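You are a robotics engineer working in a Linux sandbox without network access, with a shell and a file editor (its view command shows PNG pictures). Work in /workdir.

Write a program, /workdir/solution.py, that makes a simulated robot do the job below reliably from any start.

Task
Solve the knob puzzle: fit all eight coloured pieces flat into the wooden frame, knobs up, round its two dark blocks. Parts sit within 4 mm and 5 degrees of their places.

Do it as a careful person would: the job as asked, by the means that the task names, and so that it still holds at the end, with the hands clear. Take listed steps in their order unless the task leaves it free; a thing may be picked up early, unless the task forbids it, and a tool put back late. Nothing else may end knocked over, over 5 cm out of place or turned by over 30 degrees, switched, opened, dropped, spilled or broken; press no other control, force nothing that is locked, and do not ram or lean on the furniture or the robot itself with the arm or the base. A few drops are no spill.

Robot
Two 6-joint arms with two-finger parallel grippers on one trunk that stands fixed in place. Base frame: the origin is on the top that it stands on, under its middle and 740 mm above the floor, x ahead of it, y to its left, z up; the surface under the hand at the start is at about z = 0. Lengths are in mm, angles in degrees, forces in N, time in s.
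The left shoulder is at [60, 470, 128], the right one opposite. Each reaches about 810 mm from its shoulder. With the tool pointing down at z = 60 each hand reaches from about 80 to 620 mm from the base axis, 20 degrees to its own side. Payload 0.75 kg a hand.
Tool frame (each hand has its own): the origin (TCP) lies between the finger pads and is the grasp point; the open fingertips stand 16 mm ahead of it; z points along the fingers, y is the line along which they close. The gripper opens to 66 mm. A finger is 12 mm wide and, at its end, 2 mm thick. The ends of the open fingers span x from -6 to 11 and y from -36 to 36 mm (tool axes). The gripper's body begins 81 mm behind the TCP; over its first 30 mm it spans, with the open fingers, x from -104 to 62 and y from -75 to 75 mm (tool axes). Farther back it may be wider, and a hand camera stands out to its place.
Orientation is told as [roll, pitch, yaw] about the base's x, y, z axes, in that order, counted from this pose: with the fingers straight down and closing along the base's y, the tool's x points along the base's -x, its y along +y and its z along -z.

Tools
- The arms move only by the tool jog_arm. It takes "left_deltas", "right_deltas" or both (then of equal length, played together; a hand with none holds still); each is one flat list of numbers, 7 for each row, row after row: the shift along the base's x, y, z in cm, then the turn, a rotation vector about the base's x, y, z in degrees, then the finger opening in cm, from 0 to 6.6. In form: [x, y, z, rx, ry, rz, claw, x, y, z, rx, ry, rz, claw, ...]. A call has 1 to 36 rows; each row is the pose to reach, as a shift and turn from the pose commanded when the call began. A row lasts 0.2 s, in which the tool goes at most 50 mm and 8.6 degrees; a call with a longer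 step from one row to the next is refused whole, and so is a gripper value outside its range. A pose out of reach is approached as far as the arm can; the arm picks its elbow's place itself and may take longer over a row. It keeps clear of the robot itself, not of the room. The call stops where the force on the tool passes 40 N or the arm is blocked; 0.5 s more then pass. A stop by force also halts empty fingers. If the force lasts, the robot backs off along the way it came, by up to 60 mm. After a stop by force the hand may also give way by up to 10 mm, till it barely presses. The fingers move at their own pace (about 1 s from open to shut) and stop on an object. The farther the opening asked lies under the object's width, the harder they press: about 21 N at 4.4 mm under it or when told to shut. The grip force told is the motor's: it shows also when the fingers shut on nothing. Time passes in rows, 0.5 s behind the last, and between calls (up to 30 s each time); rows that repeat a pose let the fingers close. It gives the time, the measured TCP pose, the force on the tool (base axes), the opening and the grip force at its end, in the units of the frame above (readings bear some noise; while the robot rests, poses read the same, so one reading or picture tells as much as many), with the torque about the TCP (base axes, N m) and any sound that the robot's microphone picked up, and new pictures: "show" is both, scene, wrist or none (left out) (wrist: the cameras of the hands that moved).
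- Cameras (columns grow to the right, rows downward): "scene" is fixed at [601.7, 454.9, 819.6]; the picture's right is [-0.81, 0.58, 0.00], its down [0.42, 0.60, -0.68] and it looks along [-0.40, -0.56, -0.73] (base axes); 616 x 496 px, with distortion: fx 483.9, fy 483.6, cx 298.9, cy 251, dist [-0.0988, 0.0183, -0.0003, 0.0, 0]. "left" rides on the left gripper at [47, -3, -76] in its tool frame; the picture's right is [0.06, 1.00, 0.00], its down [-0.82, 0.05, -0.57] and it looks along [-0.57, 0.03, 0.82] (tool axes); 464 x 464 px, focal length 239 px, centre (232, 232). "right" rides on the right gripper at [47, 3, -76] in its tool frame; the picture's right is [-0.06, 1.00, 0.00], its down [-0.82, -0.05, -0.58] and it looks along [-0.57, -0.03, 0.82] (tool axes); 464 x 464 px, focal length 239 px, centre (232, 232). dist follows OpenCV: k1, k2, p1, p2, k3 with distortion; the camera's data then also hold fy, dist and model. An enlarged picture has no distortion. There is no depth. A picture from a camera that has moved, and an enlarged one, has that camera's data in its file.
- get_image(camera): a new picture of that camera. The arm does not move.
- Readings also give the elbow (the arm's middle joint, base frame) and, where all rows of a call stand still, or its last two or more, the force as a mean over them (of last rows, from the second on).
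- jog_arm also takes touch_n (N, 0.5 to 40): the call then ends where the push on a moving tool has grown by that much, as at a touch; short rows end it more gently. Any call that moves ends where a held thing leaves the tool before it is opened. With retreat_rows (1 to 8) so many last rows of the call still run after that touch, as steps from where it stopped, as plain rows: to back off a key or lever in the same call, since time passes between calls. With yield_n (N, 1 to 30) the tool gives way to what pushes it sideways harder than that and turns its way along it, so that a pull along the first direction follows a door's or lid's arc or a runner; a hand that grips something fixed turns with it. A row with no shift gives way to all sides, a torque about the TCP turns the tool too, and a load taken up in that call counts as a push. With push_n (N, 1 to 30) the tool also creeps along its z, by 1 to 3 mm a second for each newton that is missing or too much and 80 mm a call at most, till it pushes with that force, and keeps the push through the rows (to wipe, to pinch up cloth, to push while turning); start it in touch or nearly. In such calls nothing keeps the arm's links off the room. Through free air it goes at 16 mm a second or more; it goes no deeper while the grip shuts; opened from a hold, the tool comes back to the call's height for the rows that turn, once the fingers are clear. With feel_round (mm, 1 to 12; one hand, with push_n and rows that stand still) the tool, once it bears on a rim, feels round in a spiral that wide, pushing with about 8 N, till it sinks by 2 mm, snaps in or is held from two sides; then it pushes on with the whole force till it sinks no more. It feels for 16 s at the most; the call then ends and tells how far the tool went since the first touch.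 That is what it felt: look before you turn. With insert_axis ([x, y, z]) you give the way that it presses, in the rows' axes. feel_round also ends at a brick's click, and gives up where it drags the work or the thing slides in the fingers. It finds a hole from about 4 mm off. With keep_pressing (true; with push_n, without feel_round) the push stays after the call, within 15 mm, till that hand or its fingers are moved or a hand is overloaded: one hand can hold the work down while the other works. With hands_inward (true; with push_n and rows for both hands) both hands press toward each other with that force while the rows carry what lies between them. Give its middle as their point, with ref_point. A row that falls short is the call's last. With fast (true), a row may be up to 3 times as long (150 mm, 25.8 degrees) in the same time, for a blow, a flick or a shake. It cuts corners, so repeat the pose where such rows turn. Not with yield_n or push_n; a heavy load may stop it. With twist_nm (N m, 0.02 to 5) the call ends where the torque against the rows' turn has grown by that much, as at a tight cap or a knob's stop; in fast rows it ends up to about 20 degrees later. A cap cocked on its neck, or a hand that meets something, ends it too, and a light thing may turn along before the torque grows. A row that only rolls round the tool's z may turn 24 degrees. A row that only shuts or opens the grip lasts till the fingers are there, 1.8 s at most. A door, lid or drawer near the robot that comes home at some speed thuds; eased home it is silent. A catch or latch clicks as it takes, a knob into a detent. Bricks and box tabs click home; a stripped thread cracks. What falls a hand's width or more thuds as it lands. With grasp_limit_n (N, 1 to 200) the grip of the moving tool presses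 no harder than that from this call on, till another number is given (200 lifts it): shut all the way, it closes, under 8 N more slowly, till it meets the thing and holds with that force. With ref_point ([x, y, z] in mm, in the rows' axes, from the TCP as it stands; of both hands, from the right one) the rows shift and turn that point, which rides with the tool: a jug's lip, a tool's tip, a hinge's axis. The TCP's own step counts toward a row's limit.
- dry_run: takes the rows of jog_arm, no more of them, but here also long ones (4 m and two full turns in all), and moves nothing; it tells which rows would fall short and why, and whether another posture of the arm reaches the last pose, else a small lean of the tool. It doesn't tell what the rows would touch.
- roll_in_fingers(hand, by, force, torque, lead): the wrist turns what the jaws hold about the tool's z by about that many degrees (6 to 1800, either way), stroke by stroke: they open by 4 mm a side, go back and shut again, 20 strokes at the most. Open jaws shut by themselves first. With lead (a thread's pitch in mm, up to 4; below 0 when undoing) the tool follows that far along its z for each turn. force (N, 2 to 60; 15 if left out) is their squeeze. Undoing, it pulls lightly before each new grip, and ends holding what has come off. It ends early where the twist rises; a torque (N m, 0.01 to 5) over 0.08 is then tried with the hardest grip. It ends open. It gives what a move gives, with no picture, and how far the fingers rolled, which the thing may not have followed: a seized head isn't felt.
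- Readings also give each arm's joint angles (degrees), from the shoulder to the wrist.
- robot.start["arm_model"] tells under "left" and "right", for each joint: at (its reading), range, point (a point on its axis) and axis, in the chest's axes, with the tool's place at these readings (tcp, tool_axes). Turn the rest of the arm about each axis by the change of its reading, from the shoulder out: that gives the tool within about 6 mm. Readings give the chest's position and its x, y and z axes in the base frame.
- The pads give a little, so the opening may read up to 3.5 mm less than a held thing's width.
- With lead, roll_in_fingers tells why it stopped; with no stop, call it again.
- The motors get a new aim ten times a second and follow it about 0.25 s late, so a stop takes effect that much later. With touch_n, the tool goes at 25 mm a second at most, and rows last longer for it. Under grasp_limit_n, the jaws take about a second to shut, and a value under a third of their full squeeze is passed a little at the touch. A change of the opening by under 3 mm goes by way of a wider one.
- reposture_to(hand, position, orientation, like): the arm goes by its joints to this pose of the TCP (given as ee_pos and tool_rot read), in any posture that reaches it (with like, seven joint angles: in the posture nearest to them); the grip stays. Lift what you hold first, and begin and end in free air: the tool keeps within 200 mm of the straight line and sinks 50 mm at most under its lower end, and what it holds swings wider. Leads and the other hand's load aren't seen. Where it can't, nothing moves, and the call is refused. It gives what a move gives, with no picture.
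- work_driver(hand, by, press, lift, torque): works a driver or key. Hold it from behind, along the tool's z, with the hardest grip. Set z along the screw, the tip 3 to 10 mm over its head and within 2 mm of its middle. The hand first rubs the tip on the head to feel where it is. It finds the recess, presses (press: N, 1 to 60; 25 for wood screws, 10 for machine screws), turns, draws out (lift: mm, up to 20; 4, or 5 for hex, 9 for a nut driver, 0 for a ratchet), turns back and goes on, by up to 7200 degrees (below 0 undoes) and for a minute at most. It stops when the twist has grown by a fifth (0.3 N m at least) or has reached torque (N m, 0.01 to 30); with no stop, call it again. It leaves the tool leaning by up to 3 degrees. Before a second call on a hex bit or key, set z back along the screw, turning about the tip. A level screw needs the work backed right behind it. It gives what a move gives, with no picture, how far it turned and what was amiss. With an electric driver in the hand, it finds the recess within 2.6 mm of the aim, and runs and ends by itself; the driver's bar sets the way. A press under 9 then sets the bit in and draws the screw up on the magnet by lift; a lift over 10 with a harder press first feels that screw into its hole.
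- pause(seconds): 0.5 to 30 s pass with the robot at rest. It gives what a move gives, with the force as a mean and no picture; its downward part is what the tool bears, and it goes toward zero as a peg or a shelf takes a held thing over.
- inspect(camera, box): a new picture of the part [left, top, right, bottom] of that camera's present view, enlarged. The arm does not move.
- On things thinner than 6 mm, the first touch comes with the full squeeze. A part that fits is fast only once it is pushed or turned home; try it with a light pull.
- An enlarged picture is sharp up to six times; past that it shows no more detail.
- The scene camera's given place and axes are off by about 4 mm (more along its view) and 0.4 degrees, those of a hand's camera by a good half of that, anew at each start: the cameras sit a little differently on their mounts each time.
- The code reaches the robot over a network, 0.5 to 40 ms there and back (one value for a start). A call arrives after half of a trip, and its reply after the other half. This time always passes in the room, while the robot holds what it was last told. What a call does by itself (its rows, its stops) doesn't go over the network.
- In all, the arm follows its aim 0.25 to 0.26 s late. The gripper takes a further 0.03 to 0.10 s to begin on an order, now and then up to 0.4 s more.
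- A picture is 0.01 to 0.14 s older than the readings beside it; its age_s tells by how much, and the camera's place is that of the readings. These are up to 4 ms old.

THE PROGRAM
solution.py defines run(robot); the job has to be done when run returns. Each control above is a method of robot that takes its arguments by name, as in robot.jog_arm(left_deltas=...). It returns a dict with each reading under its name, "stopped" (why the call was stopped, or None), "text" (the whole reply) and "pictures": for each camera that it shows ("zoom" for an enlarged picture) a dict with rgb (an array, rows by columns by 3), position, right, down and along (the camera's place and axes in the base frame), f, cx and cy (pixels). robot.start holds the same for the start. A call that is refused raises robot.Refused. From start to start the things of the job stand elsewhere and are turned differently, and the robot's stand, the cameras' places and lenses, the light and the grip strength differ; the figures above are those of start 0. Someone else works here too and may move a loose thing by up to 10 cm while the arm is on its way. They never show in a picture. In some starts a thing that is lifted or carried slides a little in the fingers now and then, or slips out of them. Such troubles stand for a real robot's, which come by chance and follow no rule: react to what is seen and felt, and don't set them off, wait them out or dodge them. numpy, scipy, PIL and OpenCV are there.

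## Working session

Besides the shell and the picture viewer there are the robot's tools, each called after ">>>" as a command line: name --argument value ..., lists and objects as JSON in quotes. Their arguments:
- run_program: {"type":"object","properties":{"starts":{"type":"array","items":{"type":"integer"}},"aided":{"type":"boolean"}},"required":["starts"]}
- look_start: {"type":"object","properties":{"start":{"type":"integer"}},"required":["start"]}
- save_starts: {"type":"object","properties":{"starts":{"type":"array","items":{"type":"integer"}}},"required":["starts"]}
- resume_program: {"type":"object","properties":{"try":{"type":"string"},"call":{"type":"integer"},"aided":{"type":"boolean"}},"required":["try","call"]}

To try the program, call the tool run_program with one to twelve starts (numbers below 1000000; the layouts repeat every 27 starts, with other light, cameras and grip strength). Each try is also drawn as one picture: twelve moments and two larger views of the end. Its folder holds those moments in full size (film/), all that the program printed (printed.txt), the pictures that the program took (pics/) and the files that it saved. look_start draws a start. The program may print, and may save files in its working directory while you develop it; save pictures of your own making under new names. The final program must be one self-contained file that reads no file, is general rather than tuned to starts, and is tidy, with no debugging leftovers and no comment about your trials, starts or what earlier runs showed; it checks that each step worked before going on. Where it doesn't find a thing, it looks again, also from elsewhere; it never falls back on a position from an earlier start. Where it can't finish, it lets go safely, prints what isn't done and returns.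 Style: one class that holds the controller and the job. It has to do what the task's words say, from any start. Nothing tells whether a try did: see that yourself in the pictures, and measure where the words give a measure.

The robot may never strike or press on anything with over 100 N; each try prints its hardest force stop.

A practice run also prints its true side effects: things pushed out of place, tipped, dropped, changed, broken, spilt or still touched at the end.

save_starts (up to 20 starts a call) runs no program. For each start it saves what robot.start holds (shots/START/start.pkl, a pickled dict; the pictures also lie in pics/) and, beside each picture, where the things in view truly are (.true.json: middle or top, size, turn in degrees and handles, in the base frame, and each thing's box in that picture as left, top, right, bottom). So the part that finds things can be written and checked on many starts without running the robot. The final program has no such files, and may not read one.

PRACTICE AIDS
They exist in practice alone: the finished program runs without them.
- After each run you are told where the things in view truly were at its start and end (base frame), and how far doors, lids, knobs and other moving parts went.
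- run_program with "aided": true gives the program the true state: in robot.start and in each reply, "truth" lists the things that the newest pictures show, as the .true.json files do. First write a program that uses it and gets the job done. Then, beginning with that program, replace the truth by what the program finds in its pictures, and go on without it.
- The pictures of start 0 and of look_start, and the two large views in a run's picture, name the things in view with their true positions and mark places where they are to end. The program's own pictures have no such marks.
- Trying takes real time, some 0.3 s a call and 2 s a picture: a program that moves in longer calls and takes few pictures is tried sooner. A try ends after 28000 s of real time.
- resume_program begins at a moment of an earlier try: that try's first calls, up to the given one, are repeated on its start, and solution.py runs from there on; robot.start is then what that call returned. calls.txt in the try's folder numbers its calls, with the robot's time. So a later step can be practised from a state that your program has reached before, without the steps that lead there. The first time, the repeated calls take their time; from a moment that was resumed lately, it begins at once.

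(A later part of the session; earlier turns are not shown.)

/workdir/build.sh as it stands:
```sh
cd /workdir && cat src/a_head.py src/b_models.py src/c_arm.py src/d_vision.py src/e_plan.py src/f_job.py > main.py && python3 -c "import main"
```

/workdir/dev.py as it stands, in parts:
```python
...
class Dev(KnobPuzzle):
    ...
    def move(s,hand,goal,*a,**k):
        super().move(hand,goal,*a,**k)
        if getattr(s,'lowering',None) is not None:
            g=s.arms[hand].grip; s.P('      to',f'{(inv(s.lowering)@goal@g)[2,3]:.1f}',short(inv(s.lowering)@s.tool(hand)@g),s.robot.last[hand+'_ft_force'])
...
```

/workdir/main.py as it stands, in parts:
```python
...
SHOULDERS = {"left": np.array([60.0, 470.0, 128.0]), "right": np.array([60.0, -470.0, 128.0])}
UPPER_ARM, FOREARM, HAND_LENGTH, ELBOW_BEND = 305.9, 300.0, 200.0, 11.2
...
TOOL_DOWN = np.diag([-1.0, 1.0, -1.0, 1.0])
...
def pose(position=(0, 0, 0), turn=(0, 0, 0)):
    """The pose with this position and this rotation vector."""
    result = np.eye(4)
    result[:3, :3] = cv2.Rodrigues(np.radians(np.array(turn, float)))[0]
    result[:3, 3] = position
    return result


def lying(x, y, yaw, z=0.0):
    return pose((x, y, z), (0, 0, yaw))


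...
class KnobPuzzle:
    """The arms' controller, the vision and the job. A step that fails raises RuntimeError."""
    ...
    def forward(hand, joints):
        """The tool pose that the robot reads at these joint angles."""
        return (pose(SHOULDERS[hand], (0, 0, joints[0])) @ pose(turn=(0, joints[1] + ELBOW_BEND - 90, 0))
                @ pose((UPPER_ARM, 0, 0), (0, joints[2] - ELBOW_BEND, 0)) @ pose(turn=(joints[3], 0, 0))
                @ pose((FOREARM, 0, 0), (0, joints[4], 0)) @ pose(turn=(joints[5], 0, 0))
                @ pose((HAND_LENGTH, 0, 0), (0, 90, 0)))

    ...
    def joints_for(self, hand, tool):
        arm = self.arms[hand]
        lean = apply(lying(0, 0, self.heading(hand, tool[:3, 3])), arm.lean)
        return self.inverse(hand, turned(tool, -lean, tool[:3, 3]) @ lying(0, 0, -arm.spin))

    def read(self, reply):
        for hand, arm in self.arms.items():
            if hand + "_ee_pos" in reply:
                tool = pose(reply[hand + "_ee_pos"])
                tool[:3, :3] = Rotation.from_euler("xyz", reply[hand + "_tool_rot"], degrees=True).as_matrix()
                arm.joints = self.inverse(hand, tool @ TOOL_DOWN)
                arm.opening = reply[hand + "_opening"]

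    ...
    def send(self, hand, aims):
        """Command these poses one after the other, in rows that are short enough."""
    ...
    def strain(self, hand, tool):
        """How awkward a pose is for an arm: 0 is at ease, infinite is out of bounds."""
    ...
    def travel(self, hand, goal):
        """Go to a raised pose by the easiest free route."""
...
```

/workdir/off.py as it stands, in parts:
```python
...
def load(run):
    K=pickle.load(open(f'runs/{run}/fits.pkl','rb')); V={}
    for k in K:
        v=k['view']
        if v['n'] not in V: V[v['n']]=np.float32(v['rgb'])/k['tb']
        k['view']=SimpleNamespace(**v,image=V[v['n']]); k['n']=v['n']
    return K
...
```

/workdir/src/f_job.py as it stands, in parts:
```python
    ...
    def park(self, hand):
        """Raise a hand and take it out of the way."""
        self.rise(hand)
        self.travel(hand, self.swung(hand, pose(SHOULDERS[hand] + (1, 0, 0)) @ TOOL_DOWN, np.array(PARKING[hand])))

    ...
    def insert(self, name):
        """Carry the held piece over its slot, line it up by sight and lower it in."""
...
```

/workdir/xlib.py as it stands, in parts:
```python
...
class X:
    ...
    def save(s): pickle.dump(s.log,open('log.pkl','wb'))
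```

>>> run_program --starts '[1]'

```text
start 1: the program ran to its end; ended at 39 s after 17 calls; force stops 0; side effects: none; picture: runs/017_start1/film.png
truly, at the start (base frame, mm): wooden puzzle frame middle [191.0, -211.0, 9.0], turned 90.0 degrees; red puzzle piece middle [475.0, -17.0, 16.0], turned 68.0 degrees; blue puzzle piece middle [420.0, -450.0, 16.0], turned 63.0 degrees; yellow puzzle piece middle [516.0, -262.0, 16.0], turned -87.0 degrees; green puzzle piece middle [403.0, -113.0, 16.0], turned 1.0 degrees; orange puzzle piece middle [338.0, -244.0, 16.0], turned 158.0 degrees; pink puzzle piece middle [546.0, -138.0, 16.0], turned 108.0 degrees; purple puzzle piece middle [242.0, -506.0, 16.0], turned -26.0 degrees; white puzzle piece middle [251.0, 107.0, 16.0], turned -164.0 degrees; control board leaflet middle [614.0, 490.0, 133.0], turned -90.0 degrees; red fuse middle [361.0, 303.0, 19.0], turned -90.0 degrees; green terminal block middle [413.0, 297.0, 20.0], turned -90.0 degrees; purple stepper driver middle [415.0, 649.0, 12.0], turned -180.0 degrees; blue fuse middle [361.0, 275.0, 19.0], turned -90.0 degrees; green terminal block middle [413.0, 255.0, 20.0], turned -90.0 degrees; black relay middle [335.0, 680.0, 18.0], turned -96.0 degrees
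truly, at the end (base frame, mm): wooden puzzle frame middle [191.0, -211.0, 9.0], turned 90.0 degrees; red puzzle piece middle [475.0, -17.0, 16.0], turned 68.0 degrees; blue puzzle piece middle [420.0, -450.0, 16.0], turned 63.0 degrees; yellow puzzle piece middle [516.0, -262.0, 16.0], turned -87.0 degrees; green puzzle piece middle [403.0, -113.0, 16.0], turned 1.0 degrees; orange puzzle piece middle [338.0, -244.0, 16.0], turned 158.0 degrees; pink puzzle piece middle [546.0, -138.0, 16.0], turned 108.0 degrees; purple puzzle piece middle [242.0, -506.0, 16.0], turned -26.0 degrees; white puzzle piece middle [251.0, 107.0, 16.0], turned -164.0 degrees; red fuse middle [361.0, 303.0, 19.0], turned -90.0 degrees; blue fuse middle [361.0, 275.0, 19.0], turned -90.0 degrees; yellow fuse middle [361.0, 247.0, 19.0], turned -90.0 degrees; green terminal block middle [413.0, 297.0, 20.0], turned -90.0 degrees; brown capacitor middle [361.0, 211.0, 29.0], turned -90.0 degrees; pink parts holder middle [385.0, 255.0, 8.0], turned -90.0 degrees; green terminal block middle [413.0, 255.0, 20.0], turned -90.0 degrees
moved aim-read joints [-0.1, -0.36, -0.02, -0.01, -1.15, 0.1] pos [4.  0.2 2.4] None
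  centre [-0.05, -0.31, 0.05, -0.01, -1.07, 0.1] half [0.22, 0.45, 0.51, 0.13, -0.06, 0.34]
reposture aim-read joints [-0.19, -0.67, -0.48, -0.1, -0.07, -0.16] pos [ 2.6 -1.   6.6] (14.4, None)
t: 14.4
left_ee_pos: [232.4, 399.1, 241.9]
left_tool_rot: [0.0, 0.1, 0.2]
left_ft_force: [1.5, 0.1, 0.2]
left_wrist_torque: [-0.05, 0.01, -0.03]
left_opening: 66.4
left_grip_force: 0.1
left_joint angles: [22.3, -32.7, 0.0, 117.1, 0.1, 95.6, 22.5]
left_elbow: [-44.0, 511.9, 414.1]
right_ee_pos: [400.
hold aim-read joints [-0.17, -0.69, -0.46, -0.1, -0.08, -0.15] pos [ 2.5 -0.9  6.6] None
  centre [0.13, -0.69, -0.53, 0.0, 0.09, 0.18] half [0.24, 0.47, 0.41, -0.08, 0.03, 0.32]
reposture aim-read joints [-0.11, -1.17, -0.84, 0.08, -0.02, -0.13] pos [ 3.8  0.4 11.4] (24.0, None)
  centre [0.06, -0.72, -0.61, 0.15, 0.04, 0.12] half [0.21, 0.34, 0.31, 0.07, 0.1, 0.19]
spoilt aim-read joints [-2.16, -0.58, -1.92, 2.29, 1.08, 0.39] pos [ 6.5 -4.3 13.4] None
reposture aim-read joints [-0.23, -0.51, -0.97, 0.11, 0.12, 0.39] pos [ 4.2 -0.3  8. ] (32.4, None)
  centre [0.04, -0.81, -0.44, -0.0, -0.08, 0.03] half [0.31, 0.62, 0.11, -0.06, 0.27, 0.29]
```

```bash
cd /workdir; cat > solution.py <<'E'
import sys; sys.path.insert(0,'/workdir')
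from dev import *
def run(robot):
    k=KnobPuzzle(robot); L=[]
    k.move('left',pose((230,400,240))@TOOL_DOWN,30)
    rng=np.random.default_rng(int(robot.start['right_ee_pos'][0]*10))
    for h in('right','left'):
        a=k.arms[h]
        ang=robot.pause(seconds=.5)[h+'_joint angles']
        rot=Rotation.from_matrix((a.aim@TOOL_DOWN)[:3,:3]).as_euler('xyz',degrees=True)
        k.read(robot.reposture_to(hand=h,position=a.aim[:3,3].tolist(),orientation=rot.tolist(),like=list(ang)))
        n=0
        while n<(22 if h=='right' else 8):
            p=np.array([rng.uniform(180,520),rng.uniform(-480,0) if h=='right' else rng.uniform(-50,80),130]); lean=rng.choice([0,0,0,15,-15,30,-30])
            g=lying(p[0],p[1],rng.uniform(-180,180),p[2])@pose(turn=(0,lean,0))@TOOL_DOWN
            if k.strain(h,g)>2.5: continue
            try: k.travel(h,g)
            except RuntimeError as e: print(e); continue
            n+=1
            q=k.joints_for(h,g); out=[]
            for s in (1,-1):
                k.send(h,[k.forward(h,q-s*2)]*3+[k.forward(h,q-s*2*(1-i/8)) for i in range(1,9)]+[k.forward(h,q)]*2); out.append(q-a.joints)
            L.append((h,q,np.mean(out,0),(out[0]-out[1])/2))
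        k.park(h)
    pickle.dump(L,open('band.pkl','wb'))
E
```

```text
(no output)
```

>>> run_program --starts '[3,6,12]'

```text
start 3: the program ran to its end; ended at 416 s after 142 calls; force stops 0; side effects: none; picture: runs/018_start3/film.png
truly, at the start (base frame, mm): wooden puzzle frame middle [365.0, -190.0, 9.0], turned -90.0 degrees; red puzzle piece middle [409.0, 98.0, 16.0], turned 55.0 degrees; blue puzzle piece middle [507.0, -351.0, 16.0], turned 158.0 degrees; yellow puzzle piece middle [369.0, -355.0, 16.0], turned 42.0 degrees; green puzzle piece middle [412.0, -22.0, 16.0], turned -178.0 degrees; orange puzzle piece middle [270.0, -359.0, 16.0], turned -165.0 degrees; pink puzzle piece middle [557.0, -161.0, 16.0], turned 19.0 degrees; purple puzzle piece middle [243.0, -506.0, 16.0], turned -61.0 degrees; white puzzle piece middle [265.0, 79.0, 16.0], turned 123.0 degrees; brown capacitor middle [361.0, 211.0, 29.0], turned -90.0 degrees; green terminal block middle [413.0, 213.0, 20.0], turned -90.0 degrees; yellow fuse middle [361.0, 247.0, 19.0], turned -90.0 degrees; green terminal block middle [413.0, 255.0, 20.0], turned -90.0 degrees; pink parts holder middle [385.0, 255.0, 8.0], turned -90.0 degrees; blue fuse middle [361.0, 275.0, 19.0], turned -90.0 degrees; red fuse middle [361.0, 303.0, 19.0], turned -90.0 degrees
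truly, at the end (base frame, mm): wooden puzzle frame middle [365.0, -190.0, 9.0], turned -90.0 degrees; red puzzle piece middle [409.0, 98.0, 16.0], turned 55.0 degrees; blue puzzle piece middle [507.0, -351.0, 16.0], turned 158.0 degrees; yellow puzzle piece middle [369.0, -355.0, 16.0], turned 42.0 degrees; green puzzle piece middle [412.0, -22.0, 16.0], turned -178.0 degrees; orange puzzle piece middle [270.0, -359.0, 16.0], turned -165.0 degrees; pink puzzle piece middle [557.0, -161.0, 16.0], turned 19.0 degrees; purple puzzle piece middle [243.0, -506.0, 16.0], turned -61.0 degrees; white puzzle piece middle [334.0, 126.0, 16.0], turned 132.0 degrees; red fuse middle [361.0, 303.0, 19.0], turned -90.0 degrees; blue fuse middle [361.0, 275.0, 19.0], turned -90.0 degrees; yellow fuse middle [361.0, 247.0, 19.0], turned -90.0 degrees; green terminal block middle [413.0, 297.0, 20.0], turned -90.0 degrees; brown capacitor middle [361.0, 211.0, 29.0], turned -90.0 degrees; pink parts holder middle [385.0, 255.0, 8.0], turned -90.0 degrees; green terminal block middle [413.0, 255.0, 20.0], turned -90.0 degrees
the right arm was stopped: stopped in row 16 (right hand): the arm was blocked (upper arm on something outside); the commanded pose is now the measured one
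the right arm was stopped: stopped in row 27 (right hand): the arm was blocked (upper arm on something outside); the commanded pose is now the measured one

start 6: the program ran to its end; ended at 441 s after 142 calls; force stops 0; side effects: none; picture: runs/018_start6/film.png
truly, at the start (base frame, mm): wooden puzzle frame middle [365.0, -190.0, 9.0], turned -90.0 degrees; red puzzle piece middle [584.0, 56.0, 16.0], turned -84.0 degrees; blue puzzle piece middle [431.0, -508.0, 16.0], turned -157.0 degrees; yellow puzzle piece middle [266.0, -514.0, 16.0], turned 8.0 degrees; green puzzle piece middle [350.0, 7.0, 16.0], turned 25.0 degrees; orange puzzle piece middle [551.0, -190.0, 16.0], turned -77.0 degrees; pink puzzle piece middle [153.0, 76.0, 16.0], turned -118.0 degrees; purple puzzle piece middle [382.0, -371.0, 16.0], turned -73.0 degrees; white puzzle piece middle [578.0, -95.0, 16.0], turned 99.0 degrees; brown capacitor middle [361.0, 211.0, 29.0], turned -90.0 degrees; green terminal block middle [413.0, 213.0, 20.0], turned -90.0 degrees; yellow fuse middle [361.0, 247.0, 19.0], turned -90.0 degrees; pink parts holder middle [385.0, 255.0, 8.0], turned -90.0 degrees; green terminal block middle [413.0, 255.0, 20.0], turned -90.0 degrees; blue fuse middle [361.0, 275.0, 19.0], turned -90.0 degrees; red fuse middle [361.0, 303.0, 19.0], turned -90.0 degrees
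truly, at the end (base frame, mm): wooden puzzle frame middle [365.0, -190.0, 9.0], turned -90.0 degrees; red puzzle piece middle [584.0, 56.0, 16.0], turned -84.0 degrees; blue puzzle piece middle [431.0, -508.0, 16.0], turned -157.0 degrees; yellow puzzle piece middle [266.0, -514.0, 16.0], turned 8.0 degrees; green puzzle piece middle [350.0, 7.0, 16.0], turned 25.0 degrees; orange puzzle piece middle [551.0, -190.0, 16.0], turned -77.0 degrees; purple puzzle piece middle [382.0, -371.0, 16.0], turned -73.0 degrees; white puzzle piece middle [578.0, -95.0, 16.0], turned 99.0 degrees; red fuse middle [361.0, 303.0, 19.0], turned -90.0 degrees; blue fuse middle [361.0, 275.0, 19.0], turned -90.0 degrees; yellow fuse middle [361.0, 247.0, 19.0], turned -90.0 degrees; green terminal block middle [413.0, 297.0, 20.0], turned -90.0 degrees; brown capacitor middle [361.0, 211.0, 29.0], turned -90.0 degrees; pink parts holder middle [385.0, 255.0, 8.0], turned -90.0 degrees; green terminal block middle [413.0, 255.0, 20.0], turned -90.0 degrees; green terminal block middle [413.0, 213.0, 20.0], turned -90.0 degrees

start 12: the program ran to its end; ended at 444 s after 148 calls; force stops 0; side effects: none; picture: runs/018_start12/film.png
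truly, at the start (base frame, mm): wooden puzzle frame middle [334.0, -268.0, 9.0], turned 19.0 degrees; red puzzle piece middle [324.0, 40.0, 16.0], turned 142.0 degrees; blue puzzle piece middle [511.0, -308.0, 16.0], turned 126.0 degrees; yellow puzzle piece middle [227.0, -437.0, 16.0], turned -165.0 degrees; green puzzle piece middle [626.0, -94.0, 16.0], turned -99.0 degrees; orange puzzle piece middle [121.0, -289.0, 16.0], turned -115.0 degrees; pink puzzle piece middle [416.0, -12.0, 16.0], turned -31.0 degrees; purple puzzle piece middle [443.0, -436.0, 16.0], turned -36.0 degrees; white puzzle piece middle [497.0, -177.0, 16.0], turned -53.0 degrees; brown capacitor middle [361.0, 211.0, 29.0], turned -90.0 degrees; green terminal block middle [413.0, 213.0, 20.0], turned -90.0 degrees; yellow fuse middle [361.0, 247.0, 19.0], turned -90.0 degrees; green terminal block middle [413.0, 255.0, 20.0], turned -90.0 degrees; pink parts holder middle [385.0, 255.0, 8.0], turned -90.0 degrees; blue fuse middle [361.0, 275.0, 19.0], turned -90.0 degrees; red fuse middle [361.0, 303.0, 19.0], turned -90.0 degrees
truly, at the end (base frame, mm): wooden puzzle frame middle [334.0, -268.0, 9.0], turned 19.0 degrees; red puzzle piece middle [324.0, 40.0, 16.0], turned 142.0 degrees; blue puzzle piece middle [511.0, -308.0, 16.0], turned 126.0 degrees; yellow puzzle piece middle [227.0, -437.0, 16.0], turned -165.0 degrees; green puzzle piece middle [626.0, -94.0, 16.0], turned -99.0 degrees; orange puzzle piece middle [121.0, -289.0, 16.0], turned -115.0 degrees; pink puzzle piece middle [416.0, -12.0, 16.0], turned -31.0 degrees; purple puzzle piece middle [443.0, -436.0, 16.0], turned -36.0 degrees; white puzzle piece middle [497.0, -177.0, 16.0], turned -53.0 degrees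; red fuse middle [361.0, 303.0, 19.0], turned -90.0 degrees; blue fuse middle [361.0, 275.0, 19.0], turned -90.0 degrees; yellow fuse middle [361.0, 247.0, 19.0], turned -90.0 degrees; green terminal block middle [413.0, 297.0, 20.0], turned -90.0 degrees; brown capacitor middle [361.0, 211.0, 29.0], turned -90.0 degrees; pink parts holder middle [385.0, 255.0, 8.0], turned -90.0 degrees; green terminal block middle [413.0, 255.0, 20.0], turned -90.0 degrees
the right arm was stopped: stopped in row 4 (right hand): the arm was blocked (upper arm on something outside); the commanded pose is now the measured one
```

```bash
cd /workdir; grep -n -i -B1 "block" runs/018_start3/calls.txt runs/018_start12/calls.txt | cut -c1-400; head -3 runs/018_start3/calls.txt | cut -c1-300; python3 - <<'E'
import pickle
from main import *
np.set_printoptions(suppress=True,linewidth=200,precision=2)
for s in (3,6,12):
    L=pickle.load(open(f'runs/018_start{s}/band.pkl','rb'))
    for h in('right','left'):
        S=[l for l in L if l[0]==h]; Q=np.array([l[1] for l in S]); C=np.array([l[2] for l in S]); H=np.array([l[3] for l in S])
        up=np.sin(np.radians(Q[:,1]+11.2)); fo=np.cos(np.radians(90-Q[:,1]-Q[:,2]))
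        T=[KnobPuzzle.forward(h,q) for q in Q]; d=np.array([[np.cos(np.radians(q[0])),np.sin(np.radians(q[0])),0] for q in Q])
        hz=np.array([t[:3,2]@e for t,e in zip(T,d)]); hx=np.array([t[:3,0]@e for t,e in zip(T,d)])
        print(s,h,'C mean',C.mean(0),'sd',C.std(0),'H mean',H.mean(0),'sd',H.std(0))
        if h=='left': continue
        for j in (1,2,4):
            A=np.c_[np.ones(len(Q)),up,hz,hx]
            for nm,Y in(('C',C),('H',H)):
                c=np.linalg.lstsq(A,Y[:,j],rcond=None)[0]; print('   ',j,nm,c,(Y[:,j]-A@c).std().round(2),end='')
            print()
E
```

```text
1 5.0 s jog_arm
2 6.0 s pause
3 6.7 s reposture_to
3 right C mean [-0.03 -0.8  -0.27 -0.11 -0.15  0.18] sd [0.33 0.39 0.39 0.41 0.38 0.43] H mean [0.23 0.48 0.38 0.09 0.08 0.26] sd [0.1  0.13 0.11 0.07 0.09 0.14]
    1 C [-0.61 -1.23  0.   -0.04] 0.26    1 H [0.42 0.4  0.08 0.02] 0.08
    2 C [-0.25 -0.13 -0.85  0.18] 0.35    2 H [ 0.35  0.18 -0.06 -0.02] 0.1
    4 C [-0.19  0.26  0.43  0.  ] 0.36    4 H [ 0.08 -0.03  0.02 -0.03] 0.08
3 left C mean [-0.02 -1.22 -0.54 -0.07  0.01 -0.07] sd [0.07 0.15 0.18 0.1  0.14 0.1 ] H mean [0.24 0.78 0.23 0.11 0.11 0.21] sd [0.05 0.18 0.23 0.09 0.23 0.1 ]
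6 right C mean [-0.04 -0.89 -0.59 -0.    0.07 -0.09] sd [0.13 0.33 0.09 0.12 0.1  0.16] H mean [0.29 0.58 0.38 0.1  0.1  0.17] sd [0.17 0.21 0.18 0.1  0.11 0.14]
    1 C [-0.69 -0.69 -0.21 -0.02] 0.23    1 H [ 0.44  0.49  0.02 -0.03] 0.11
    2 C [-0.6   0.01 -0.17  0.  ] 0.08    2 H [ 0.45 -0.15  0.24 -0.03] 0.16
    4 C [ 0.06 -0.02 -0.27  0.01] 0.08    4 H [ 0.13 -0.1  -0.08 -0.02] 0.1
6 left C mean [-0.03 -1.18 -0.61  0.09 -0.   -0.08] sd [0.06 0.09 0.14 0.12 0.12 0.08] H mean [0.27 0.77 0.26 0.09 0.14 0.31] sd [0.03 0.09 0.1  0.08 0.07 0.18]
12 right C mean [ 0.06 -0.51 -0.81  0.08  0.15 -0.03] sd [0.14 0.43 0.42 0.14 0.24 0.21] H mean [0.26 0.5  0.37 0.12 0.14 0.26] sd [0.13 0.2  0.09 0.07 0.1  0.13]
    1 C [-0.36 -0.88  0.32  0.15] 0.26    1 H [ 0.42  0.6   0.16 -0.01] 0.07
    2 C [-0.84 -0.13 -0.89 -0.28] 0.36    2 H [ 0.4  -0.18  0.03 -0.01] 0.07
    4 C [ 0.11  0.19 -0.    0.14] 0.22    4 H [ 0.13  0.06 -0.07  0.08] 0.09
12 left C mean [-0.   -1.25 -0.67  0.06  0.08 -0.03] sd [0.06 0.13 0.21 0.1  0.06 0.09] H mean [0.34 0.72 0.34 0.08 0.07 0.21] sd [0.07 0.16 0.29 0.05 0.17 0.15]
```

```bash
cd /workdir; python3 - <<'E'
import pickle
from main import *
np.set_printoptions(suppress=True,linewidth=200,precision=0)
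def elbow(h,q): return (pose(SHOULDERS[h],(0,0,q[0]))@pose(turn=(0,q[1]+ELBOW_BEND-90,0))@pose((UPPER_ARM,0,0)))[:3,3]
for s in (3,6,12):
    st=pickle.load(open(f'shots/{s}/start.pkl','rb')); k=KnobPuzzle(SimpleNamespace(start=st))
    L=pickle.load(open(f'runs/018_start{s}/band.pkl','rb')); Q=[l[1] for l in L]
    rng=np.random.default_rng(int(st['right_ee_pos'][0]*10)); n=0; h='right'; E=[]
    while n<22:
        p=np.array([rng.uniform(180,520),rng.uniform(-480,0),130]); lean=rng.choice([0,0,0,15,-15,30,-30])
        g=lying(p[0],p[1],rng.uniform(-180,180),p[2])@pose(turn=(0,lean,0))@TOOL_DOWN
        if k.strain(h,g)>2.5: continue
        q=k.joints_for(h,g)
        if np.allclose(q,Q[n],atol=.5): n+=1; E.append((elbow(h,q),q))
        else: print(s,'BLOCKED',p,lean,q,'elbow',elbow(h,q),'prev',Q[n-1],elbow(h,Q[n-1]))
    E.sort(key=lambda e:e[0][1]); print(s,'ok min y',[(e,q[:3]) for e,q in E[:3]]); E.sort(key=lambda e:e[0][0]); print(s,'ok min x',[(e,q[:3]) for e,q in E[:2]])
E
```

```text
3 BLOCKED [ 193. -417.  130.] 15 [  41.  -48.  148.  -14.   74. -113.] elbow [ -79. -590.  373.] prev [ 46.   8.  99.  -0.  73. -11.] [ 128. -399.  418.]
3 BLOCKED [ 284. -414.  130.] -30 [ -11.  -21.  136.   31.   72. -109.] elbow [  10. -460.  430.] prev [ 65.  -9. 121.   6.  54. 159.] [  64. -460.  434.]
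3 ok min y [(array([  53., -482.,  434.]), array([ 60., -14., 125.])), (array([  54., -473.,  434.]), array([ 24., -12., 123.])), (array([  55., -472.,  434.]), array([ 26., -12., 124.]))]
3 ok min x [(array([ -49., -461.,  414.]), array([ -5., -32., 140.])), (array([  53., -482.,  434.]), array([ 60., -14., 125.]))]
6 ok min y [(array([ -29., -526.,  415.]), array([ 32., -31., 139.])), (array([ -50., -511.,  411.]), array([ 21., -34., 141.])), (array([ -17., -492.,  423.]), array([ 16., -26., 136.]))]
6 ok min x [(array([ -50., -511.,  411.]), array([ 21., -34., 141.])), (array([ -29., -526.,  415.]), array([ 32., -31., 139.]))]
12 BLOCKED [ 222. -219.  130.] 0 [ 57.  -8. 118.  -0.  70. -56.] elbow [  69. -456.  433.] prev [  17.  -36.  141.   -0.   75. -130.] [ -64. -508.  405.]
12 ok min y [(array([  13., -514.,  427.]), array([ 43., -23., 138.])), (array([ -64., -508.,  405.]), array([ 17., -36., 141.])), (array([ -13., -501.,  423.]), array([ 23., -26., 134.]))]
12 ok min x [(array([ -64., -508.,  405.]), array([ 17., -36., 141.])), (array([ -13., -501.,  423.]), array([ 23., -26., 134.]))]
```

```bash
cd /workdir; python3 - <<'E'
from PIL import Image
ims=[Image.open(f'shots/{s}/pics/000_scene.png') for s in (3,20,16,19)]
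W=Image.new('RGB',(1232,992))
for i,m in enumerate(ims): W.paste(m.resize((616,496)),((i%2)*616,(i//2)*496))
W.save('pics/m.png')
E
```

```text
(no output)
```

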